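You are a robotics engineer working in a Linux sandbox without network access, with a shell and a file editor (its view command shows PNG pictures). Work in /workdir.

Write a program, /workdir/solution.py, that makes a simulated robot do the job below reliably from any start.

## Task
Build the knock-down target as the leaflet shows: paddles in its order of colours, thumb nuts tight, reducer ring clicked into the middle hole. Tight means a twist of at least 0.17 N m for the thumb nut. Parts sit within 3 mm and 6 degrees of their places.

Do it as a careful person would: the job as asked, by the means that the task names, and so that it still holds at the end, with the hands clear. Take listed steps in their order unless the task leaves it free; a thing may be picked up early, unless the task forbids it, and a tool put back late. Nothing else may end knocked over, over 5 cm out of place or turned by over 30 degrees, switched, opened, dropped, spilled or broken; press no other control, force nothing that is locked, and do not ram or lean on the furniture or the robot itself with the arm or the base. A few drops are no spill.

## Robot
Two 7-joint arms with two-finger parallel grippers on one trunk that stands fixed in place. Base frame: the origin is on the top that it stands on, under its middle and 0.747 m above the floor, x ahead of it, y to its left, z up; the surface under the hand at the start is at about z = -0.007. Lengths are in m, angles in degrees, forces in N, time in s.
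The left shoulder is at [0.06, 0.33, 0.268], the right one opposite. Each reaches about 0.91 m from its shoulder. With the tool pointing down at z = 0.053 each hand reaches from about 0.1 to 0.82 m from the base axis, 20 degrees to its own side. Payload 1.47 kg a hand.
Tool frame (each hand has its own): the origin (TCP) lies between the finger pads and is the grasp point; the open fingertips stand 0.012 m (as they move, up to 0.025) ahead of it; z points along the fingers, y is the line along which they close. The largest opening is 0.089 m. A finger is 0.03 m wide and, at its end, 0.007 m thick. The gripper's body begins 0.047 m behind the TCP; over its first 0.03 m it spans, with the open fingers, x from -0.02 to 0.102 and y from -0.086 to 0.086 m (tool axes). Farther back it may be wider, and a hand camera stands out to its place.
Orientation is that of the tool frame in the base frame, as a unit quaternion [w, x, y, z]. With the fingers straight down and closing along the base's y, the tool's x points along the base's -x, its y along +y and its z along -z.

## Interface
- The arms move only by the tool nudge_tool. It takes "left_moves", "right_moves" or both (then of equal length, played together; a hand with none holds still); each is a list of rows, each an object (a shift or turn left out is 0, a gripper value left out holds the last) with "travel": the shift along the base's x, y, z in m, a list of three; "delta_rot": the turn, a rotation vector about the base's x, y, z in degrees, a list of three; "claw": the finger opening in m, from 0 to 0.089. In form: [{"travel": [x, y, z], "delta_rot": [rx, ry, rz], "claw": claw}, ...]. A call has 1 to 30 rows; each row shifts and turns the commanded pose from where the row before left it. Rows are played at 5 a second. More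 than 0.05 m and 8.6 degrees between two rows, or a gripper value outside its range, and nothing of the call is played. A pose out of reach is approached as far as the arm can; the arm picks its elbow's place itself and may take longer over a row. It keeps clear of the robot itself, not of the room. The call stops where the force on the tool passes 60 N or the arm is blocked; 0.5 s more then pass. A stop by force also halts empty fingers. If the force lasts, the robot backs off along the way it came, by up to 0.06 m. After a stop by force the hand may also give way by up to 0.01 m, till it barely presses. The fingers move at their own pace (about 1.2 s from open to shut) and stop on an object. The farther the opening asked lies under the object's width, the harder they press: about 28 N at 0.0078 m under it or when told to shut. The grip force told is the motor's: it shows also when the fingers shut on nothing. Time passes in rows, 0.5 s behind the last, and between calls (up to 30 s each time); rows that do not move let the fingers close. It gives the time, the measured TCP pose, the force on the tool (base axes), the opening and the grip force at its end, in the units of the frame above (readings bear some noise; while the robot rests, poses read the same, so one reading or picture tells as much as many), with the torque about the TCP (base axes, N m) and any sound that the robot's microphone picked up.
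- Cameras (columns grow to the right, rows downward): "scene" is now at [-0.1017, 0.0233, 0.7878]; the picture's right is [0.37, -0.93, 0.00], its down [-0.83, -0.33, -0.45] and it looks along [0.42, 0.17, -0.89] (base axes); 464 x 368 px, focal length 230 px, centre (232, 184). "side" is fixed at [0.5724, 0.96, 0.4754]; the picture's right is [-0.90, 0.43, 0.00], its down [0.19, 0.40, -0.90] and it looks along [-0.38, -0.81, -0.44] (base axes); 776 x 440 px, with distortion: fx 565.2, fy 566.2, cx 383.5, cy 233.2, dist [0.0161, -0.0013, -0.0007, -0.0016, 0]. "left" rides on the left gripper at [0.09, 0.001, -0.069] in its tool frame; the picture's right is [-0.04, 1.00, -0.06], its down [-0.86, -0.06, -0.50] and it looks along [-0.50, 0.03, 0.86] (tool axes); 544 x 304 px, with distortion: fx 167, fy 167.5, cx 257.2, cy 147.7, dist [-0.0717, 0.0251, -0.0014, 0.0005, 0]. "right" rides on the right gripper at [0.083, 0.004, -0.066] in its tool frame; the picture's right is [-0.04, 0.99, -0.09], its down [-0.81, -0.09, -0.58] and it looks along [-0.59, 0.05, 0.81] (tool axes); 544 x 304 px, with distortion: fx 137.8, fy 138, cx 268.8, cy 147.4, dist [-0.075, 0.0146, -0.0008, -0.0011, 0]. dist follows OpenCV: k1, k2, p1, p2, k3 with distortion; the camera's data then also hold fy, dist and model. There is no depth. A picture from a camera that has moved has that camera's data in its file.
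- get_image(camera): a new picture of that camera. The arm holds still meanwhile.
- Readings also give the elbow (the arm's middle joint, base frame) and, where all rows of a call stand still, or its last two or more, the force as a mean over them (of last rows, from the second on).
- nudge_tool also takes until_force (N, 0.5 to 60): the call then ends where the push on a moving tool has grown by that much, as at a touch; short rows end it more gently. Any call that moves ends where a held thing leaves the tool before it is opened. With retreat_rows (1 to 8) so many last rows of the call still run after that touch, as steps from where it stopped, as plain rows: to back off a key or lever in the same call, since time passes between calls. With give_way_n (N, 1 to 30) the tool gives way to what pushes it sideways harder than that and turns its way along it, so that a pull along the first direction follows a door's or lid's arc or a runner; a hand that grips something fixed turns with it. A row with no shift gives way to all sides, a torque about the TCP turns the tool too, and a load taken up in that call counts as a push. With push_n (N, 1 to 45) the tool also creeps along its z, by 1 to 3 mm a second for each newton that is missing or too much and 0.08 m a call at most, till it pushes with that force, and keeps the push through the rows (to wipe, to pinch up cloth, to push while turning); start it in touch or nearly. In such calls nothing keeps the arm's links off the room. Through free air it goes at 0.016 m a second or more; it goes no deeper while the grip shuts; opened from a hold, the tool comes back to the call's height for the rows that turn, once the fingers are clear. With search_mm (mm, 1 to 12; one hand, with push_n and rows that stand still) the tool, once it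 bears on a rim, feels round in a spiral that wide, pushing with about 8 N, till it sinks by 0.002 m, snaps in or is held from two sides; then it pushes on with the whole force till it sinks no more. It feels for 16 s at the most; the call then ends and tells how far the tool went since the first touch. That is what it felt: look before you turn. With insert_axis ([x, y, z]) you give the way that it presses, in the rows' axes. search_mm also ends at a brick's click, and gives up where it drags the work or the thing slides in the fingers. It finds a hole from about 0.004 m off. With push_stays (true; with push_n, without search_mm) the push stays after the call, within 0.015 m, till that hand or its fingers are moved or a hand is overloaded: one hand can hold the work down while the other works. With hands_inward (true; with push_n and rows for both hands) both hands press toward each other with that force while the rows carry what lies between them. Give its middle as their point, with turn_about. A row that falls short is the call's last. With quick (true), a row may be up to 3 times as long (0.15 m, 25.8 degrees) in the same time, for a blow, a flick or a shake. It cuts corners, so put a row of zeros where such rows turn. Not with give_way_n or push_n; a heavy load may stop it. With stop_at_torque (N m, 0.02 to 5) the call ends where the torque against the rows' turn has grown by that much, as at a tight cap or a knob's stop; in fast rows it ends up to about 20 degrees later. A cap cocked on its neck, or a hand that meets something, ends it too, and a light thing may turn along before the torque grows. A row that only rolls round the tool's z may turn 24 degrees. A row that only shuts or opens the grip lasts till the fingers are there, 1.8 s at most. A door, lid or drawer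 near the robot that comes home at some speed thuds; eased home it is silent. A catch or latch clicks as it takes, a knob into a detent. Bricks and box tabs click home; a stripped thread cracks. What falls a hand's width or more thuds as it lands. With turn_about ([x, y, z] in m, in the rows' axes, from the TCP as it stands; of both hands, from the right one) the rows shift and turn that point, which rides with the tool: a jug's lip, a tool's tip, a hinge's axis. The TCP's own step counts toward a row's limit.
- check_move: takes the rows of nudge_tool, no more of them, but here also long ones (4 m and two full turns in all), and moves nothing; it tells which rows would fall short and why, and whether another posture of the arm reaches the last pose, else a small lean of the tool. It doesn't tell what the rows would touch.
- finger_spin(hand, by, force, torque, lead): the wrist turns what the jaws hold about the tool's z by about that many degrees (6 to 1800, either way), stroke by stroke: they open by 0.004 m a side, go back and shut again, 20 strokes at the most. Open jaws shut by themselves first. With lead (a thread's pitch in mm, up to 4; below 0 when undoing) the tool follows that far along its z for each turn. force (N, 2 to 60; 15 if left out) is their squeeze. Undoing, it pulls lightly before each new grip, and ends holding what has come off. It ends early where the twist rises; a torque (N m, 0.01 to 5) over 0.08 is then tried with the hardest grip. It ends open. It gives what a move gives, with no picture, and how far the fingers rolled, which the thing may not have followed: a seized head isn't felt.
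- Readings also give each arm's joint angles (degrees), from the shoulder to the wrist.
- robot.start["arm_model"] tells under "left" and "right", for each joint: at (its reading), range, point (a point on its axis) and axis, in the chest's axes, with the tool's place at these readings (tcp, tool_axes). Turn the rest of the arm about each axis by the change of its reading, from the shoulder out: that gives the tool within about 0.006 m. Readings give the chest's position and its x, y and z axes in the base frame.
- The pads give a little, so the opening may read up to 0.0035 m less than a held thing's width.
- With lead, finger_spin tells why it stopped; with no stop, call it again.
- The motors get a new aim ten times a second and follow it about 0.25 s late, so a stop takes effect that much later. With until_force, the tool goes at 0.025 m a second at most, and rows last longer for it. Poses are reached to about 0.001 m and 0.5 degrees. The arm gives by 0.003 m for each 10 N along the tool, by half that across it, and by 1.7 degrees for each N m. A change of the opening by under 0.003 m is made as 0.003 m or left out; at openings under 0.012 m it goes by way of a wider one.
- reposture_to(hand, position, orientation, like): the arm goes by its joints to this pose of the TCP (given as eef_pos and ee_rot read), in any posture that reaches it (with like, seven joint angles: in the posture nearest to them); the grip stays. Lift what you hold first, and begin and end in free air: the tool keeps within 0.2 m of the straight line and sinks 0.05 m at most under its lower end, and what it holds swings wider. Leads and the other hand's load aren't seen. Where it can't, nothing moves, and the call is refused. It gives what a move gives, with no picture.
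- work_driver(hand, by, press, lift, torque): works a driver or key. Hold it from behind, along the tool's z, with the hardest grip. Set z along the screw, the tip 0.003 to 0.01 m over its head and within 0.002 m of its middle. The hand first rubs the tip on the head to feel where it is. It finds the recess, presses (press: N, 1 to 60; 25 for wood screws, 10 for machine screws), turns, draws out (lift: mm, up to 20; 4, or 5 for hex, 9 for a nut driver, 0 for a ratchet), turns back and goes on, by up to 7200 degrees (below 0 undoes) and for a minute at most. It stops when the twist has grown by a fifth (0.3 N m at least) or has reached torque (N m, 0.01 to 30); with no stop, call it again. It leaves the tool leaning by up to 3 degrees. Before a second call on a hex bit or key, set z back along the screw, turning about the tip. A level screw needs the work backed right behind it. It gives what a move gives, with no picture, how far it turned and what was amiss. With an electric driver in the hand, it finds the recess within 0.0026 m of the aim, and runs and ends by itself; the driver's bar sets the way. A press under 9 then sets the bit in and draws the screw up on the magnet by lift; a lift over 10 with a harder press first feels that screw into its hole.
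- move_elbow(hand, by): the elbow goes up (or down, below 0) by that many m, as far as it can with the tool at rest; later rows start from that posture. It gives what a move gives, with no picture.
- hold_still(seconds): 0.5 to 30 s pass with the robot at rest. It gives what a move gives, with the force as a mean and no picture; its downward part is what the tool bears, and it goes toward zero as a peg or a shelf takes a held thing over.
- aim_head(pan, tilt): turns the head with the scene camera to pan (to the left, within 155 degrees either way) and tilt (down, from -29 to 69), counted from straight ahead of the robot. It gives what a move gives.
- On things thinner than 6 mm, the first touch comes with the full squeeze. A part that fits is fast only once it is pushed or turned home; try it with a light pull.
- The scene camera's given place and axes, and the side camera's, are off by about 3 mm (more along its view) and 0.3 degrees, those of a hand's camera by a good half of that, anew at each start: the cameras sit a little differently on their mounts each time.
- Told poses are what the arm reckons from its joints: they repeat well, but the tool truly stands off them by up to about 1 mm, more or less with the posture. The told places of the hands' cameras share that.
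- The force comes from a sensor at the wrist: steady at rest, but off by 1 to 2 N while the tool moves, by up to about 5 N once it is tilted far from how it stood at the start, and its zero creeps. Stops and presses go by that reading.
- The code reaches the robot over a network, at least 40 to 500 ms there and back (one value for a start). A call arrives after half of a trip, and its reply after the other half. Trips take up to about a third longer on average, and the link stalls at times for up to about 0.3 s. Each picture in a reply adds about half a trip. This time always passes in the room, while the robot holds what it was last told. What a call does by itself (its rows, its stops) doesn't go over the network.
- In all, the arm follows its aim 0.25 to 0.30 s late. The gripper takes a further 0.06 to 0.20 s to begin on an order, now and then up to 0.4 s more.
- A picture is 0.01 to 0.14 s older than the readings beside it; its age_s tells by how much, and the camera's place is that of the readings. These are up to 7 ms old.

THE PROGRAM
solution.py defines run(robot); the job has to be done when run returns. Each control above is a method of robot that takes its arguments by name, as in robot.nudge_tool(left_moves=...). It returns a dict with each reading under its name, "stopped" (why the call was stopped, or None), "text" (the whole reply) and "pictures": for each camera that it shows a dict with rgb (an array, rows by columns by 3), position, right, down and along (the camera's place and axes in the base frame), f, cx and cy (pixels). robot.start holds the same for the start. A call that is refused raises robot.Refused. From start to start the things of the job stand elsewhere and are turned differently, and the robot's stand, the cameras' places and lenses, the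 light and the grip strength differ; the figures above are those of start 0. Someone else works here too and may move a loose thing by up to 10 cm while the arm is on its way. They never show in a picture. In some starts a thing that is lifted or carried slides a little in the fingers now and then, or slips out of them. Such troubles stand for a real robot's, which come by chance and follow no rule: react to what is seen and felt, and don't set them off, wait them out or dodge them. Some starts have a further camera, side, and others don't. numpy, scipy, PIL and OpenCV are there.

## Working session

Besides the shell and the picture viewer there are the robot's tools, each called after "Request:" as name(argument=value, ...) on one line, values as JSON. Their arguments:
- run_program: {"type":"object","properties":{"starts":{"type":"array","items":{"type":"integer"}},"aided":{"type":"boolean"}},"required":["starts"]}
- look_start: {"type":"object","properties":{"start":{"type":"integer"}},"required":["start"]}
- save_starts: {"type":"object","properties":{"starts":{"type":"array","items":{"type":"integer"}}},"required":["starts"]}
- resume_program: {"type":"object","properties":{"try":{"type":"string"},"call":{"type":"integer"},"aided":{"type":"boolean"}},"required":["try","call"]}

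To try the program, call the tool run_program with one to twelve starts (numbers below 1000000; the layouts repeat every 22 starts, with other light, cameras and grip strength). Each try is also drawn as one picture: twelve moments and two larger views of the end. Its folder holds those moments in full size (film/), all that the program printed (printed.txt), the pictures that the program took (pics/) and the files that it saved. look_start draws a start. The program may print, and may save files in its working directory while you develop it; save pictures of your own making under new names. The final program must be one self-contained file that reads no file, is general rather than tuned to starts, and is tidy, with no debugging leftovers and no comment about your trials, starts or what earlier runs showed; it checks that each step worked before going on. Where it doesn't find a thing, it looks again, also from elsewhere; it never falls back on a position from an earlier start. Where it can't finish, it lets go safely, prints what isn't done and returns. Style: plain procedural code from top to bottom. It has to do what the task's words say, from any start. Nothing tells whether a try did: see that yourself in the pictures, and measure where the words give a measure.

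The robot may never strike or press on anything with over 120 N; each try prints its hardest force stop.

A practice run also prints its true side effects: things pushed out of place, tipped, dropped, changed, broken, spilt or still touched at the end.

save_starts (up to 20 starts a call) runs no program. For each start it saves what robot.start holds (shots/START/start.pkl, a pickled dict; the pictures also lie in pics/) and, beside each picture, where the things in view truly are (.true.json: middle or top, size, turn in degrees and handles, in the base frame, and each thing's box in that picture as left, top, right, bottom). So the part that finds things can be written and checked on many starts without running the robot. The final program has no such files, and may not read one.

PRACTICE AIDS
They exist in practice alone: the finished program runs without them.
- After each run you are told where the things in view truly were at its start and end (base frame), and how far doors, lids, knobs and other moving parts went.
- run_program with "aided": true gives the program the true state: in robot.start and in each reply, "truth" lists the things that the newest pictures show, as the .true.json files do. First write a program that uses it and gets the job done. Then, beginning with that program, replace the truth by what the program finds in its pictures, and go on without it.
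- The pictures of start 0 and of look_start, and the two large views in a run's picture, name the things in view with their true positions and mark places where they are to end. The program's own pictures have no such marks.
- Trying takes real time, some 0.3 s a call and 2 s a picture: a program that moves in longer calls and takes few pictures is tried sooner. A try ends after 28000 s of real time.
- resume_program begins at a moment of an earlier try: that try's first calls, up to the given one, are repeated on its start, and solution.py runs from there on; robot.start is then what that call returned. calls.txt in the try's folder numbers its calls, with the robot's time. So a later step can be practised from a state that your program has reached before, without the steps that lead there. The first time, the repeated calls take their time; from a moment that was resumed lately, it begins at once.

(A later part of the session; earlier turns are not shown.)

View /workdir/v/a.png

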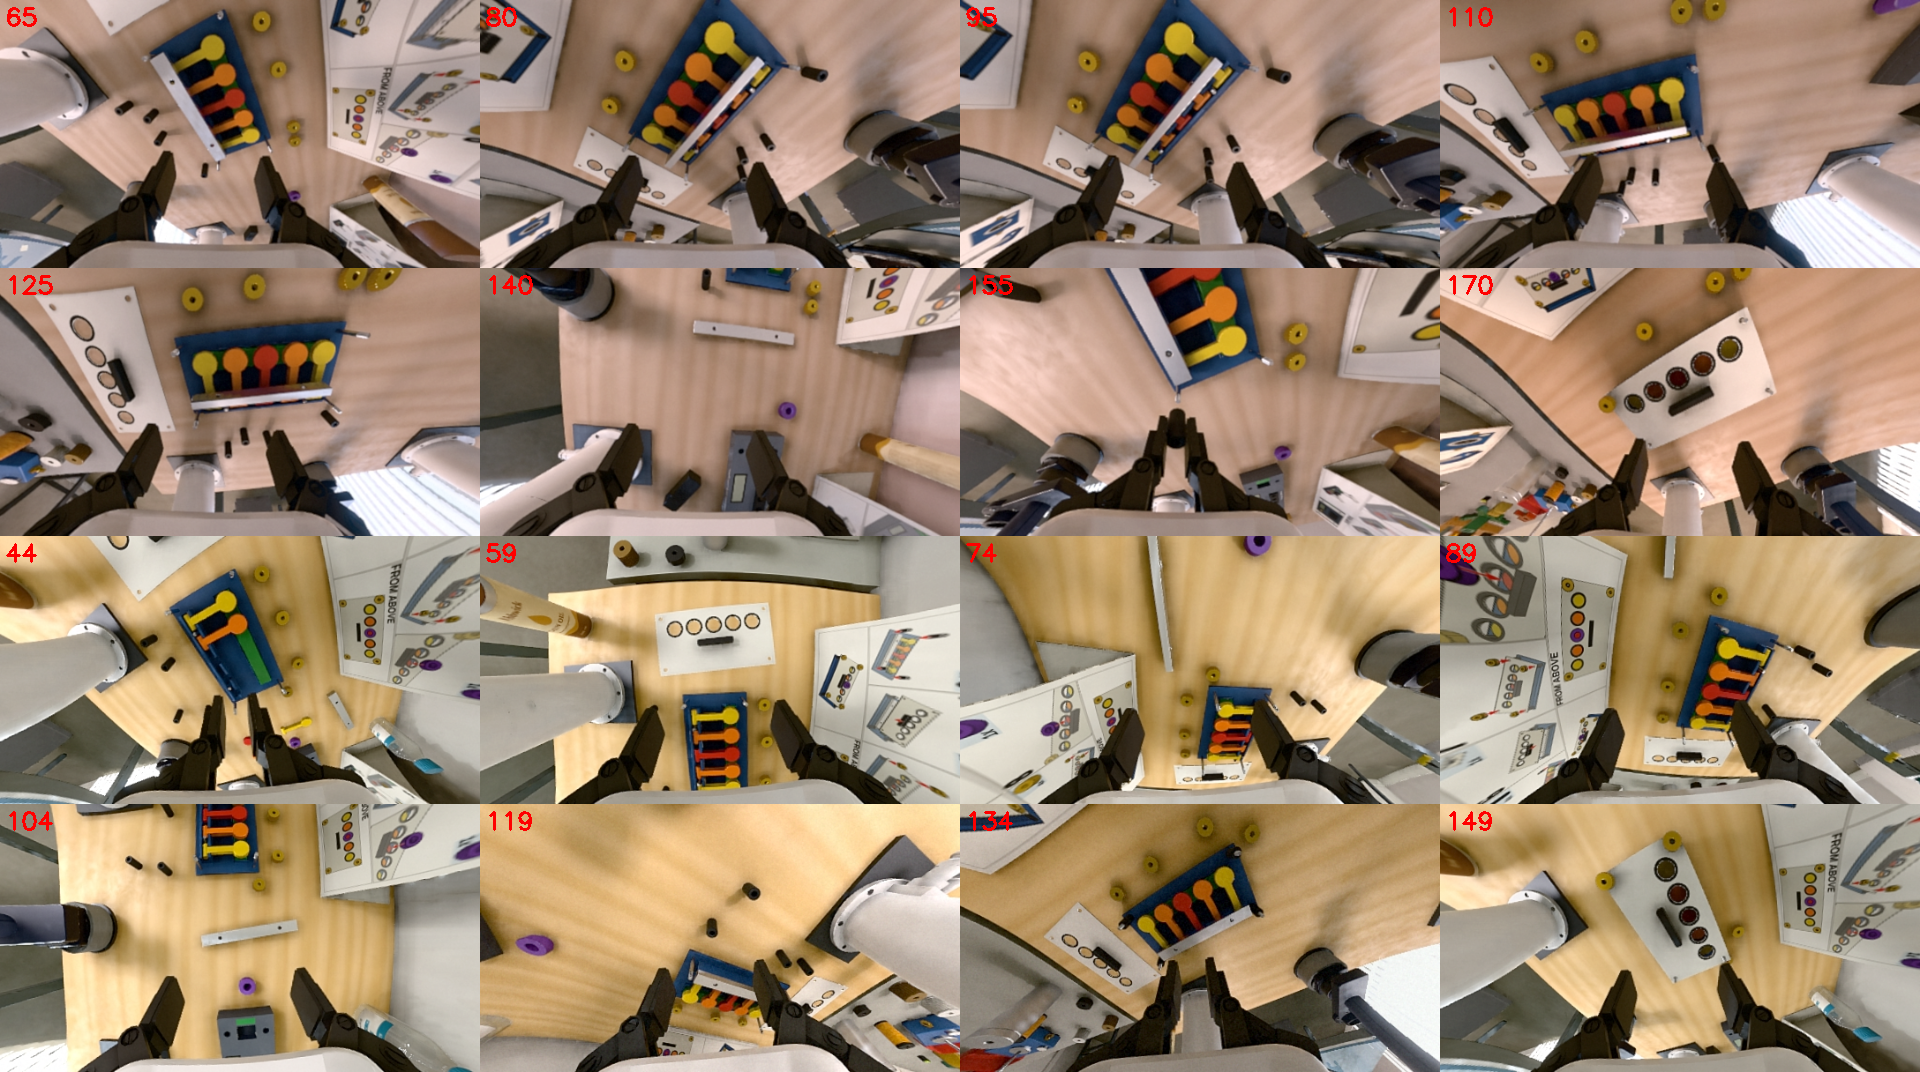

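```bash
cd /workdir; grep -l Traceback runs/0[234]*/log.txt; cat src/a_geometry.py | sed -n 30,400p; sed -n 1,8p src/e_look.py; sed -n 29,76p src/e_look.py
```

```text
def turn_vector(matrix):
    return np.degrees(Rotation.from_matrix(matrix).as_rotvec())


def frame(position=(0, 0, 0), rotation=None):
    pose = np.eye(4)
    pose[:3, 3] = position
    if rotation is not None:
        pose[:3, :3] = rotation
    return pose


def flat(x, y, z, yaw=0.0):
    return frame((x, y, z), turn((0, 0, yaw)))


def shifted(pose, shift):
    return frame(pose[:3, 3] + shift, pose[:3, :3])


def raised(pose, height):
    return shifted(pose, (0, 0, height))


def inverse(pose):
    return frame(-pose[:3, :3].T @ pose[:3, 3], pose[:3, :3].T)


def apply(pose, points):
    return np.asarray(points, float) @ pose[:3, :3].T + pose[:3, 3]


def yaw_of(pose):
    return np.degrees(np.arctan2(pose[1, 0], pose[0, 0]))


def tilt_of(pose):
    return np.degrees(np.arccos(np.clip(pose[2, 2], -1, 1)))


def apart(first, second):
    """The distance between two poses, seen from above."""
    return np.linalg.norm((first - second)[:2, 3])


def points_along(corners, step, least=1):
    """Evenly spaced points on the line through the corners, without the first corner."""
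    lengths = np.r_[0, np.cumsum(np.linalg.norm(np.diff(corners, axis=0), axis=1))]
    stops = np.linspace(0, lengths[-1], max(least, 1 + int(lengths[-1] / step)) + 1)[1:]
    return np.stack([np.interp(stops, lengths, values) for values in np.transpose(corners)], 1)


def tool_at(position, yaw, lean=0.0):
    """Tool pointing down with its camera toward yaw; the lean swings the fingers that way."""
    return frame(position, turn((0, 0, yaw)) @ np.diag([1.0, -1.0, -1.0]) @ turn((0, lean, 0)))


# ---------------------------------------------------------------- solids
# A solid is (is_round, axes, middle, half sizes); a round one has its axis along its own z.

def box(x0, x1, y0, y1, z0, z1):
    low, high = np.array([x0, y0, z0]) / 1000, np.array([x1, y1, z1]) / 1000
    return False, np.eye(3), (low + high) / 2, abs(high - low) / 2


def post(x, y, radius, z0, z1):
    return (True,) + box(x - radius, x + radius, y - radius, y + radius, z0, z1)[1:]


def roller(x, z, radius, length):
    return True, turn((90, 0, 0)), np.array([x, 0, z]) / 1000, np.array([radius, radius, length / 2]) / 1000


def placed(solids, pose, scale=1.0):
    return [(is_round, pose[:3, :3] @ axes, apply(pose, middle * scale), half * scale)
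            for is_round, axes, middle, half in solids]


def distance_to(solids, points):
    """Distance of each point from the nearest solid, below zero inside one."""
    nearest = np.full(points.shape[:-1], np.inf)
    for is_round, axes, middle, half in solids:
        local = (points - middle) @ axes
        over = abs(local) - half
        if is_round:
            over = np.stack([np.hypot(local[..., 0], local[..., 1]) - half[0], over[..., 2]], -1)
        nearest = np.minimum(nearest, np.linalg.norm(np.maximum(over, 0), axis=-1) + np.minimum(over.max(-1), 0))
    return nearest


def first_hit(solids, eye, points, grow=0.0):
    """Where the sight line to each point first enters a solid, as a share of the way to that point."""
    first = np.full(len(points), np.inf)
    for is_round, axes, middle, half in solids:
        origin, way, half = (eye - middle) @ axes, (points - eye) @ axes + 1e-12, half + grow
        near, far = (-half - origin) / way, (half - origin) / way
        enter, leave = np.minimum(near, far).max(1), np.maximum(near, far).min(1)
        if is_round:
            a = (way[:, :2] ** 2).sum(1)
            b = way[:, :2] @ origin[:2]
            root = np.sqrt(np.maximum(b * b - a * (origin[:2] @ origin[:2] - half[0] ** 2), 0))
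            enter, leave = np.maximum(enter, (-b - root) / a), np.minimum(leave, (-b + root) / a)
        first = np.where((enter < leave) & (leave > 0), np.minimum(first, enter), first)
    return first


def spaced(half, step):
    count = max(2, int(2 * half / step))
    return ((np.arange(count) + 0.5) / count * 2 - 1) * half


def around(radius, step):
    angle = spaced(np.pi, min(step / radius, 0.5))
    return np.stack([np.cos(angle), np.sin(angle), 0 * angle], 1)


def solid_outline(solid, eye, step):
    """Rows of (point, tangent, outward) along the silhouette of one solid."""
    is_round, axes, middle, half = solid
    eye = (eye - middle) @ axes
    unit = np.eye(3)
    pieces = [np.zeros((0, 3, 3))]

    def add(points, tangent, outward):
        pieces.append(np.stack(np.broadcast_arrays(points, tangent, outward), 1))

    if is_round:
        radial = around(half[0], step)
        for side in (-1, 1):
            rim = radial[(radial @ eye > half[0]) != (side * eye[2] > half[2])]
            add(rim * half[0] + side * half[2] * unit[2], np.cross(unit[2], rim), rim + side * unit[2])
        away = np.hypot(eye[0], eye[1])
        for side in (-1, 1) if away > half[0] else ():
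            angle = np.arctan2(eye[1], eye[0]) + side * np.arccos(half[0] / away)
            out = np.array([np.cos(angle), np.sin(angle), 0])
            add(out * half[0] + spaced(half[2], step * np.linalg.norm(eye) / away)[:, None] * unit[2], unit[2], out)
    else:
        for (k, i, j), a, b in itertools.product(((0, 1, 2), (1, 2, 0), (2, 0, 1)), (-1, 1), (-1, 1)):
            if (a * eye[i] > half[i]) != (b * eye[j] > half[j]):
                out = a * unit[i] + b * unit[j]
                add(out * half + spaced(half[k], step)[:, None] * unit[k], unit[k], out)
    rows = np.concatenate(pieces) @ axes.T
    rows[:, 0] += middle
    return rows


def outline(solids, eye, step):
    """The outer silhouette of several solids together."""
    pieces = []
    for k, solid in enumerate(solids):
        rows = solid_outline(solid, eye, step)
        pieces.append(rows[np.isinf(first_hit(solids[:k] + solids[k + 1:], eye, rows[:, 0], 0.0008))])
    return np.concatenate(pieces)


# ---------------------------------------------------------------- cameras

def view_of(picture):
    """A picture with its camera: axes holds right, down and along as columns."""
    lens = np.array([[picture["f"], 0, picture["cx"] - 0.5],
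                     [0, picture.get("fy", picture["f"]), picture["cy"] - 0.5], [0, 0, 1]])
    return {"rgb": np.asarray(picture["rgb"], np.float32), "eye": np.array(picture["position"], float),
            "axes": np.stack([picture["right"], picture["down"], picture["along"]], 1),
            "lens": lens, "dist": np.array(picture.get("dist", np.zeros(5)), float), "blockers": []}


def corrected(view, mount):
    """The view with its camera shifted (m) and turned (degrees) in the camera's own axes."""
    return dict(view, eye=view["eye"] + view["axes"] @ mount[:3], axes=view["axes"] @ turn(mount[3:]))


def project(view, points):
    local = (points - view["eye"]) @ view["axes"]
    depth = np.maximum(local[..., 2], 1e-4)
    x, y = local[..., 0] / depth, local[..., 1] / depth
    k1, k2, p1, p2, k3 = view["dist"]
    r2 = np.minimum(x * x + y * y, 6.0)
    gain = 1 + r2 * (k1 + r2 * (k2 + r2 * k3))
    bent = np.stack([x * gain + 2 * p1 * x * y + p2 * (r2 + 2 * x * x),
                     y * gain + p1 * (r2 + 2 * y * y) + 2 * p2 * x * y], -1)
    pixels = bent * np.diag(view["lens"])[:2] + view["lens"][:2, 2]
    return np.where((r2 < 6.0)[..., None], pixels, -999.0)


def in_picture(view, pixels, margin=0):
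    height, width = view["rgb"].shape[:2]
    return ((pixels >= margin) & (pixels <= np.array([width, height]) - 1 - margin)).all(-1)


def sample(image, pixels):
    grid = pixels.reshape(len(pixels), -1, 2).astype(np.float32)
    values = cv2.remap(image, grid[..., 0], grid[..., 1], cv2.INTER_LINEAR, borderMode=cv2.BORDER_REPLICATE)
    return values.reshape(pixels.shape[:-1] + image.shape[2:])


# ---------------------------------------------------------------- looking

LEVEL_FIT = (0.01, 0.01, 0, 0, 0, 5)
MOUNT_FIT = (0.002, 0.002, 0.003, 0.3, 0.3, 0.3)
SCALES = (0.9, 0.97, 1.04)

def spot_back(job):
    """Finds the back roughly with the head's camera."""
    for pan, tilt in ((15, 63), (45, 55), (-20, 55), (15, 45)):
        command(job, "aim_head", pan=pan, tilt=tilt)
        view = prepared(view_of(command(job, "get_image", camera="scene")["pictures"]["scene"]), [])
        back = find_back([view], SCALES, TOP, (0.02, 0.02, 0, 0, 0, 5, 0.05))
        if back:
            job.back = back["pose"]
            return
    raise Trouble("the target's back is nowhere to be seen")


def measure_back(job, hand):
    """Pictures the bare back from several sides and feels its height; gives the pictures and what they show."""
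    job.level[hand], job.mount[hand] = 0.0, np.zeros(6)
    if job.hand:
        park(job, job.hand)
    spot_back(job)
    ready(job, hand)
    set_grip(job, hand, WIDE_OPEN)
    heading = from_shoulder(hand, job.back)[1]
    stations = (0, 0.2, 0), (0, 0.14, -90), (0, 0.14, 90), (0.08, 0.14, 0), (-0.1, 0.14, 0), (0, 0.1, 0)
    views = [look_from(job, hand, tool_at(job.back[:3, 3] + (0, aside, height), heading + roll))
             for aside, height, roll in stations]
    back = find_back(views, SCALES, ground_around(job.back, 0.25), (0.02, 0.02, 0.01, 0, 0, 5, 0.05) + MOUNT_FIT)
    if not back or back["support"] < 0.72:
        raise Trouble("the pictures of the back do not agree")
    yaw = min((yaw_of(back["pose"]) + side for side in (0, 180)), key=lambda yaw: abs(wrap(yaw - heading)))
    higher = touch(job, hand, apply(back["pose"], (-0.008, 0, 0.008 * back["scale"])), yaw, 0.016)
    if abs(higher) > 0.011:
        raise Trouble("the back is not felt where it is seen")
    job.level[hand] = back["pose"][2, 3] + higher
    job.aim[hand] = tool(job, hand)
    rise(job, hand, 0.17)
    return views, back


def calibrate(job):
    """Measures the kit's scale, the top's level and how the hands' cameras sit on their mounts."""
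    measured = {hand: persist(job, measure_back, hand) for hand in SIDES}
    job.scale = np.average([back["scale"] for _, back in measured.values()],
                           weights=[views[0]["lens"][0, 0] ** 2 for views, _ in measured.values()])
    for hand, (views, back) in measured.items():
        back = fit(views, "back", back["pose"], job.scale, (0.02, 0.02, 0.01, 0, 0, 5, 0) + MOUNT_FIT, 0.008)
        height = back["pose"][2, 3]
        job.mount[hand] = back["mount"] + np.r_[views[0]["axes"][2] * (job.level[hand] - height), 0, 0, 0]
        job.back = raised(back["pose"], -height)
```

```bash
cd /workdir; sed -n '1,295p;435,520p' src/c_vision.py
```

```text
# ---------------------------------------------------------------- colours

def ramp(values, zero, one):
    return np.clip((values - zero) / (one - zero), 0, 1).astype(np.float32)


def colour_maps(rgb):
    """How strongly each pixel shows each of the kit's colours, and whether it is bare wooden top."""
    red, green, blue = cv2.split(cv2.GaussianBlur(rgb, (0, 0), 0.6) + 4)
    cool, brightest = blue / red, np.maximum(np.maximum(red, green), blue)
    woody = (cool > 0.25) & (cool < 0.76) & (green > 0.65 * red) & (green < red) & (red > 50)
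    wood_red, wood_green, wood_blue = np.median(rgb[woody], 0) + 4 if woody.any() else (140, 110, 70)
    wood_cool, wood_pale = wood_blue / wood_red, (wood_green + wood_blue) / wood_red
    light, level = brightest / wood_red, red + blue + wood_red
    maps = {"blue": ramp(blue / (red + 6), 1.2, 1.6) * ramp(blue / green, 1.05, 1.25) * ramp(green / red, 0.9, 1.1),
            "green": ramp(green / (np.maximum(red, blue) + 4), 1.15, 1.45),
            "purple": ramp(np.minimum(red, blue) / (green + 3), 1.1, 1.3) * ramp(cool, 0.7, 1.0)}
    plain = 1 - np.maximum.reduce(list(maps.values()))
    maps["warm"] = ramp((red - blue) / level, 0, 0.55) * 2
    maps["pale"] = ramp((green + blue - wood_pale * red) / (2 - wood_pale) / level, -0.1, 0.4) * 2 * plain
    maps["dark"] = ramp(light, 0.8, 0.25) * plain
    maps["bare"] = ramp((1 - cool) / (1 - wood_cool), 0.45, 0.65) * ramp(light, 0.25, 0.4) * plain
    return maps


def hue_name(colours):
    red, green, blue = np.median(colours, 0)
    hue = (green - blue) / max(red - blue, 1)
    return "red" if hue < 0.27 else "orange" if hue < 0.64 else "yellow"


def paint(mask, view, solids, value, grow=0):
    """Fills the silhouettes of solids in a mask of the view's size."""
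    for is_round, axes, middle, half in solids:
        rim = around(1, 0.4) if is_round else np.array([[1, 1, 0], [1, -1, 0], [-1, 1, 0], [-1, -1, 0]])
        points = np.concatenate([(rim + [0, 0, z]) * half for z in np.linspace(-1, 1, 5)]) @ axes.T + middle
        pixels = project(view, points)
        pixels = pixels[pixels[:, 0] != -999]
        if len(pixels) > 2:
            hull = cv2.convexHull(np.round(pixels).astype(np.int32))
            cv2.fillConvexPoly(mask, hull, value)
            cv2.polylines(mask, [hull], True, value, 1 + 2 * grow)
    return mask


def prepared(view, blockers):
    clear = np.zeros(view["rgb"].shape[:2], np.float32)
    clear[3:-3, 3:-3] = 1
    return dict(view, maps=colour_maps(view["rgb"]), blockers=blockers, clear=paint(clear, view, blockers, 0, 3))


def behind(view, things, scale):
    """The view, knowing that these things may hide what is sought; the high ones hide all that lies on the top."""
    solids = solids_of(things, scale)
    high = [solid for solid in solids if solid[2][2] > 0.04]
    return dict(view, blockers=view["blockers"] + solids, clear=paint(view["clear"].copy(), view, high, 0, 1))


# ---------------------------------------------------------------- fitting a part's edges

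def edge_rows(kind, pose, scale, view):
    """The edges of a part that the view should show."""
    eye = view["eye"]
    step = 2.5 * np.linalg.norm(pose[:3, 3] - eye) / view["lens"][0, 0]
    pieces = [outline(placed(KIT[kind]["body"], pose, scale), eye, step)]
    facing = (eye - pose[:3, 3]) @ pose[:3, 2] / np.linalg.norm(eye - pose[:3, 3])
    for x, y, radius, z in KIT[kind].get("marks", []):
        if (facing if z else -facing) > 0.5:
            rim = around(radius / 1000, step)
            points = apply(pose, (rim * radius + [x, y, z]) * scale / 1000)
            pieces.append(np.stack([points, np.cross([0, 0, 1], rim) @ pose[:3, :3].T, -rim @ pose[:3, :3].T], 1))
    rows = np.concatenate(pieces)
    hidden = first_hit(view["blockers"], eye, rows[:, 0], 0.0015) < 1
    return rows[in_picture(view, project(view, rows[:, 0]), 4) & ~hidden]


def nearest_edges(view, rows, reach):
    """For each expected edge point: the edge found across it, the way across, and how distinct it is."""
    points = rows[:, 0]
    pixels = project(view, points)
    along = project(view, points + rows[:, 1] * 1e-4) - pixels
    along /= np.linalg.norm(along, axis=1, keepdims=True) + 1e-12
    across = along[:, ::-1] * [1, -1]
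    across *= np.sign(((project(view, points + rows[:, 2] * 1e-4) - pixels) * across).sum(1))[:, None]
    offsets = np.arange(-2 * reach - 5, 2 * reach + 6) / 2
    lines = pixels[:, None] + offsets[:, None] * across[:, None]
    profiles = sum(sample(view["rgb"], lines + side * along[:, None]) for side in (-1, 0, 1)) / 3
    tints = profiles / (profiles.sum(-1, keepdims=True) + 40)
    foreign = np.linalg.norm(tints - np.median(tints[:, 2 * reach], 0), axis=-1)
    distinct = np.clip((foreign[:, 8:] - foreign[:, :-8]) / (foreign[:, 8:] + foreign[:, :-8] + 0.03), 0, 1)
    linear = 255 * (profiles / 255) ** 1.6
    slope, offsets = np.linalg.norm(linear[:, 6:-2] - linear[:, 2:-6], axis=-1), offsets[4:-4]
    peak = (slope[:, 1:-1] >= slope[:, :-2]) & (slope[:, 1:-1] > slope[:, 2:])
    merit = peak * (np.sqrt(slope) * distinct)[:, 1:-1] * np.exp(-0.5 * (offsets[1:-1] / reach) ** 2)
    each, best = np.arange(len(rows)), merit.argmax(1) + 1
    before, at, after = (slope[each, best + side] for side in (-1, 0, 1))
    found = offsets[best] + 0.25 * np.clip((before - after) / np.minimum(before - 2 * at + after, -1e-6), -1, 1)
    return pixels + found[:, None] * across, across, distinct[each, best] * (merit.max(1) > 0)


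def fit(views, kind, pose, scale, spread, slack=0.005, about=None):
    """Lays a part's edges on the pictures.

    spread says how far each of these may give, 0 for not at all: three shifts and three turns (in the frame
    about), then the scale and the six figures of the camera's mount. slack is how far off the guess may be.
    """
    spread = np.r_[spread, np.zeros(13 - len(spread))]
    free = np.diag(spread)[spread > 0]
    about = frame(pose[:3, 3]) if about is None else about

    def state(amounts):
        change = amounts @ free
        return about @ frame(change[:3], turn(change[3:6])) @ inverse(about) @ pose, scale + change[6], change[7:]

    def misses(amounts, matches):
        now, size, mount = state(amounts)
        return np.concatenate([((project(corrected(view, mount), apply(now, own * size)) - found) * across).sum(1)
                               for view, own, found, across, _ in matches])

    amounts, support = np.zeros(len(free)), 0.0
    for share in (1, 0.7, 0.45, 0.25, 0.1, 0):
        now, size, mount = state(amounts)
        matches, reaches = [], []
        for view in views:
            seen = corrected(view, mount)
            rows = edge_rows(kind, now, size, seen)
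            pixel = np.linalg.norm(now[:3, 3] - view["eye"]) / view["lens"][0, 0]
            reach = int(np.clip(1.5 + share * slack / pixel, 2, 30))
            if len(rows) > 7:
                matches.append((view, apply(inverse(now), rows[:, 0]) / size) + nearest_edges(seen, rows, reach))
                reaches += [(reach, max(0.8, 0.0008 / pixel))] * len(rows)
        if not matches:
            support = 0.0
            break
        reach, allowed = np.transpose(reaches)
        distinct = np.concatenate([match[4] for match in matches])
        miss = misses(amounts, matches)
        slopes = np.stack([(misses(amounts + 1e-3 * way, matches) - miss) * 1e3 for way in np.eye(len(free))], 1)
        step = np.zeros(len(free))
        for _ in range(6):
            weighted = slopes.T * distinct / (1 + ((miss + slopes @ step) / (0.25 * reach)) ** 2)
            step = -np.linalg.solve(weighted @ slopes + np.eye(len(free)), weighted @ miss + amounts)
        amounts = amounts + step
        support = np.mean((abs(miss + slopes @ step) < allowed) & (distinct > 0.15))
    now, size, mount = state(amounts)
    return {"kind": kind, "pose": now, "scale": size, "mount": mount, "support": support}


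# ---------------------------------------------------------------- finding parts

CELL = 0.002


def ground(low, high, z=0.0):
    """A grid of points on a level plane."""
    x, y = np.meshgrid(np.arange(low[0], high[0], CELL), np.arange(low[1], high[1], CELL), indexing="ij")
    return np.stack([x, y, np.full_like(x, z)], -1)


TOP = ground((0, -0.36), (0.7, 0.66))


def on_map(values, points):
    """What a map of the top holds under each point."""
    cells = np.clip(np.round((points[..., :2] - TOP[0, 0, :2]) / CELL).astype(int), 0, np.array(values.shape) - 1)
    return values[cells[..., 0], cells[..., 1]]


def ground_around(pose, reach):
    return ground(pose[:2, 3] - reach, pose[:2, 3] + reach, pose[2, 3])


def footprints(views, kind, scale, grid):
    """Where the views agree that something of the part's colour and height stands, and where they see at all."""
    total, weights = np.zeros(grid.shape[:2]), np.zeros(grid.shape[:2])
    for view in views:
        levels = [project(view, grid + [0, 0, level * scale / 1000]) for level in KIT[kind]["levels"]]
        sight = grid - view["eye"]
        weight = np.minimum(*[sample(view["clear"], pixels) for pixels in levels]) * sight[..., 2] ** 2
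        weight = weight / (sight ** 2).sum(-1) ** 2
        total += weight * np.minimum(*[sample(view["maps"][KIT[kind]["colour"]], pixels) for pixels in levels])
        weights += weight
    return (total / (weights + 1e-6)).astype(np.float32), (weights > 0.5).astype(np.float32)


@functools.lru_cache(None)
def stencils(kind, scale, yaw):
    """Weights that average over a part's footprint, and over a band just around it."""
    solids = [(is_round, axes, middle * [1, 1, 0], half)
              for is_round, axes, middle, half in placed(KIT[kind]["body"], flat(0, 0, 0, yaw), scale)]
    extent = CELL * int(max(np.linalg.norm(middle) + np.linalg.norm(half) for _, _, middle, half in solids) / CELL + 5)
    grid = ground((-extent, -extent), (extent + CELL / 2, extent + CELL / 2))
    holes = [post(x, y, radius, -50, 50) for x, y, radius, _ in KIT[kind].get("marks", [])]
    distance = np.maximum(distance_to(solids, grid), -distance_to(placed(holes, flat(0, 0, 0, yaw), scale), grid))
    inside = (distance < 0) & (np.linalg.norm(grid, axis=-1) >= KIT[kind].get("bore", 0) / 1000)
    border = (distance > 0.002) & (distance < 0.008)
    return [(mask / mask.sum()).astype(np.float32) for mask in (inside, border)]


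def stand_out(cover, seen, masks):
    """From 0 to 1: how evenly a footprint at each place is stronger than the band around it."""
    means, scatter, shown = [], 0.06, 1
    for mask in masks:
        share, first, second = (cv2.filter2D(seen * cover ** power, -1, mask, borderType=cv2.BORDER_CONSTANT)
                                for power in (0, 1, 2))
        share = np.maximum(share, 0.01)
        means.append(first / share)
        scatter = scatter + 2 * np.maximum(second / share - means[-1] ** 2, 0)
        shown = shown * ramp(share, 0.3, 0.75)
    contrast = means[0] - means[1]
    return shown * contrast / np.sqrt(contrast ** 2 + scatter)


def likely_poses(views, kind, scale, grid):
    """The poses at which the part's footprint stands out, best first."""
    cover, seen = footprints(views, kind, scale, grid)
    yaws = range(0, max(KIT[kind]["period"], 1), 10 if kind == "paddle" else 4)
    scores = np.array([stand_out(cover, seen, stencils(kind, round(scale, 2), yaw)) for yaw in yaws])
    if kind == "nut":
        # On wood of nearly the nut's colour its dark bore tells more than its rim.
        face = stencils(kind, round(scale, 2), 0)[0]
        scores = np.maximum(scores, (scores + stand_out(cover, seen, [face, np.pad([[1.0]], len(face) // 2)])) / 2)
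    best, best_yaw = scores.max(0), np.array(yaws)[scores.argmax(0)]
    peaks = map(tuple, np.argwhere((best == ndimage.maximum_filter(best, 9)) & (best > 0.3)))
    return [(best[peak], flat(*grid[peak], best_yaw[peak])) for peak in sorted(peaks, key=lambda peak: -best[peak])]


def bare_around(views, pose, radius):
    """The share of a circle around the pose where bare top shows."""
    circle = pose[:3, 3] + radius * around(1, 0.3)
    return max(sample(view["maps"]["bare"] * view["clear"], project(view, circle)).mean() for view in views)


def find_parts(views, kind, scale, grid, others):
    """The parts of one kind that stand on the grid's plane, clear of the others; the surest first."""
    found, views = [], [behind(view, others, scale) for view in views]
    for score, pose in likely_poses(views, kind, scale, grid)[:16]:
        if score < 0.5 or distance_to(solids_of(others + found, scale), pose[:3, 3] + [0, 0, 0.007]) < 0.005:
            continue
        ranges = np.array([np.linalg.norm(view["eye"] - pose[:3, 3]) for view in views])
        near = [view for view, away in zip(views, ranges) if away < 1.5 * ranges.min()]
        seen = max((fit(near, kind, way, scale, (0.01, 0.01, 0, 0, 0, 5 if KIT[kind]["period"] else 0))
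                    for way in ways_up(kind, pose, scale)), key=lambda seen: seen["support"])
        thing = dict(as_it_lies(kind, seen["pose"], scale), merit=score * seen["support"] ** 0.5)
        enough = 0.6 if kind in ("plate", "strip", "bar") else 0.48
        if thing["merit"] > enough and (kind != "spacer" or bare_around(near, pose, 0.02) > 0.35):
            if kind == "paddle":
                spots = apply(thing["pose"], [[x * scale / 1000, 0, 0.01] for x in range(-30, 40, 5)])
                thing["hue"] = hue_name(np.concatenate([colours_at(view, spots) for view in near]))
            found.append(thing)
    return sorted(found, key=lambda thing: -thing["merit"])


def find_back(views, scales, grid, spread):
    """The back on the grid's plane, turned so that its pins are on its -x side, or None."""
    fits = [fit(views, "back", pose, scale, spread, 0.015)
            for scale in scales for score, pose in likely_poses(views, "back", scale, grid)[:1] if score > 0.5]
    if not fits:
        return None
    back = max(fits, key=lambda thing: thing["support"])
    pins = np.array([[-40, -60, 37], [-40, 60, 37]]) * back["scale"] / 1000

    def blue_at_pins(pose):
        return sum(sample(ndimage.minimum_filter(view["maps"]["blue"], 3),
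                          project(corrected(view, back["mount"]), apply(pose, pins))).sum() for view in views)

    return dict(back, pose=min(back["pose"], back["pose"] @ flat(0, 0, 0, 180), key=blue_at_pins))


def colours_at(view, points):
    pixels = project(view, points)
    return sample(view["rgb"], pixels)[sample(view["clear"], pixels) > 0.5]


def clutter_distances(views, things, scale):
    """How far each cell of the top lies from anything that is neither bare wood nor kit, below zero inside it."""
    colours, weights = 0, 1e-6
    for view in views:
        pixels = project(view, TOP)
        weight = (sample(view["clear"], pixels) / ((TOP - view["eye"]) ** 2).sum(-1) ** 2)[..., None]
        colours, weights = colours + weight * sample(view["rgb"], pixels), weights + weight
    red, green, blue = cv2.split(colours / weights)
    from_kit, tint = distance_to(solids_of(things, scale), TOP), (red - blue + 1.5j * (red - green)) / (red + 1)
    wood = (from_kit > 0.02) & (from_kit < 0.06)
    tint /= np.median(tint[wood].real) + 1j * np.median(tint[wood].imag)
    bare = (tint.real - abs(tint.imag) > 0.6) & (red > 0.3 * np.median(red[wood]))
    clutter = ndimage.binary_opening(~bare & (from_kit > 0.012), iterations=5)
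    clutter = ndimage.binary_fill_holes(clutter | ndimage.binary_closing(clutter, iterations=10))
    return CELL * (ndimage.distance_transform_edt(~clutter) - ndimage.distance_transform_edt(clutter))


# ---------------------------------------------------------------- finding a part that has fallen

# ---------------------------------------------------------------- reading the leaflet

def on_row(rows, spots):
    """Pixels of spots given in pitches along (real) and below (imaginary) each row (middle, pitch, taper)."""
    middle, pitch, taper = rows.T[..., None]
    spots = middle + pitch * np.array(spots) / (1 + taper * np.real(spots))
    return np.stack([spots.real, spots.imag], -1)


def read_order(view):
    """The five colours in the leaflet's picture of the finished target, from the back's +y end on, or None."""
    warm = cv2.GaussianBlur(view["maps"]["warm"], (0, 0), 0.8)
    spotty = cv2.GaussianBlur(warm, (0, 0), view["lens"][0, 0] / 55) - cv2.GaussianBlur(warm, (0, 0), 12)
    is_peak = (spotty == ndimage.maximum_filter(spotty, 5)) & (spotty > 0.12)
    peaks = np.argwhere(is_peak)[np.argsort(-spotty[is_peak])[:80]] @ [1j, 1]
    rows = np.array([((a + b) / 2 + taper * (b - a), (b - a) * (0.25 - taper ** 2), taper)
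                     for a, b in itertools.combinations(peaks, 2) if 25 < abs(b - a) < 200
                     for taper in np.arange(-0.06, 0.07, 0.015)])
    if not len(rows):
        return None
    rim = 1j ** np.arange(4)
    discs = [k + 0.15 * way for k in (-2, -1, 1, 2) for way in rim]
    gaps = [k + side for k in (-2, -1, 1, 2) for side in (-0.6j, 0.6j)] + list(0.3 * rim)
    merit = sample(warm, on_row(rows, discs)).min(1) - sample(warm, on_row(rows, gaps)).max(1)
    if merit.max() < 0.15:
        return None
    row = rows[[merit.argmax()]]
    order = [hue_name(sample(view["rgb"], on_row(row, k + 0.08 * rim)[0])) for k in range(-2, 3)]
    above, below = (sample(view["rgb"], on_row(row, [side - 0.5, side, side + 0.5])).mean() for side in (-0.9j, 0.9j))
    # With the dark handle below the row, the picture's left is the back's +y end.
    return order if below < above else order[::-1]
```

```bash
cd /workdir; cp -r src src_v8; cat src/*.py > solution.py; cp solution.py final_v1.py; python3 -c "import solution"; python3 lint.py; grep -nE "open\(|pickle|truth|_log|import os" solution.py; md5sum solution.py
```

```text
unused set()
long [] 1846
8104319f26caf3a1527a334c795dfcaf  solution.py
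```

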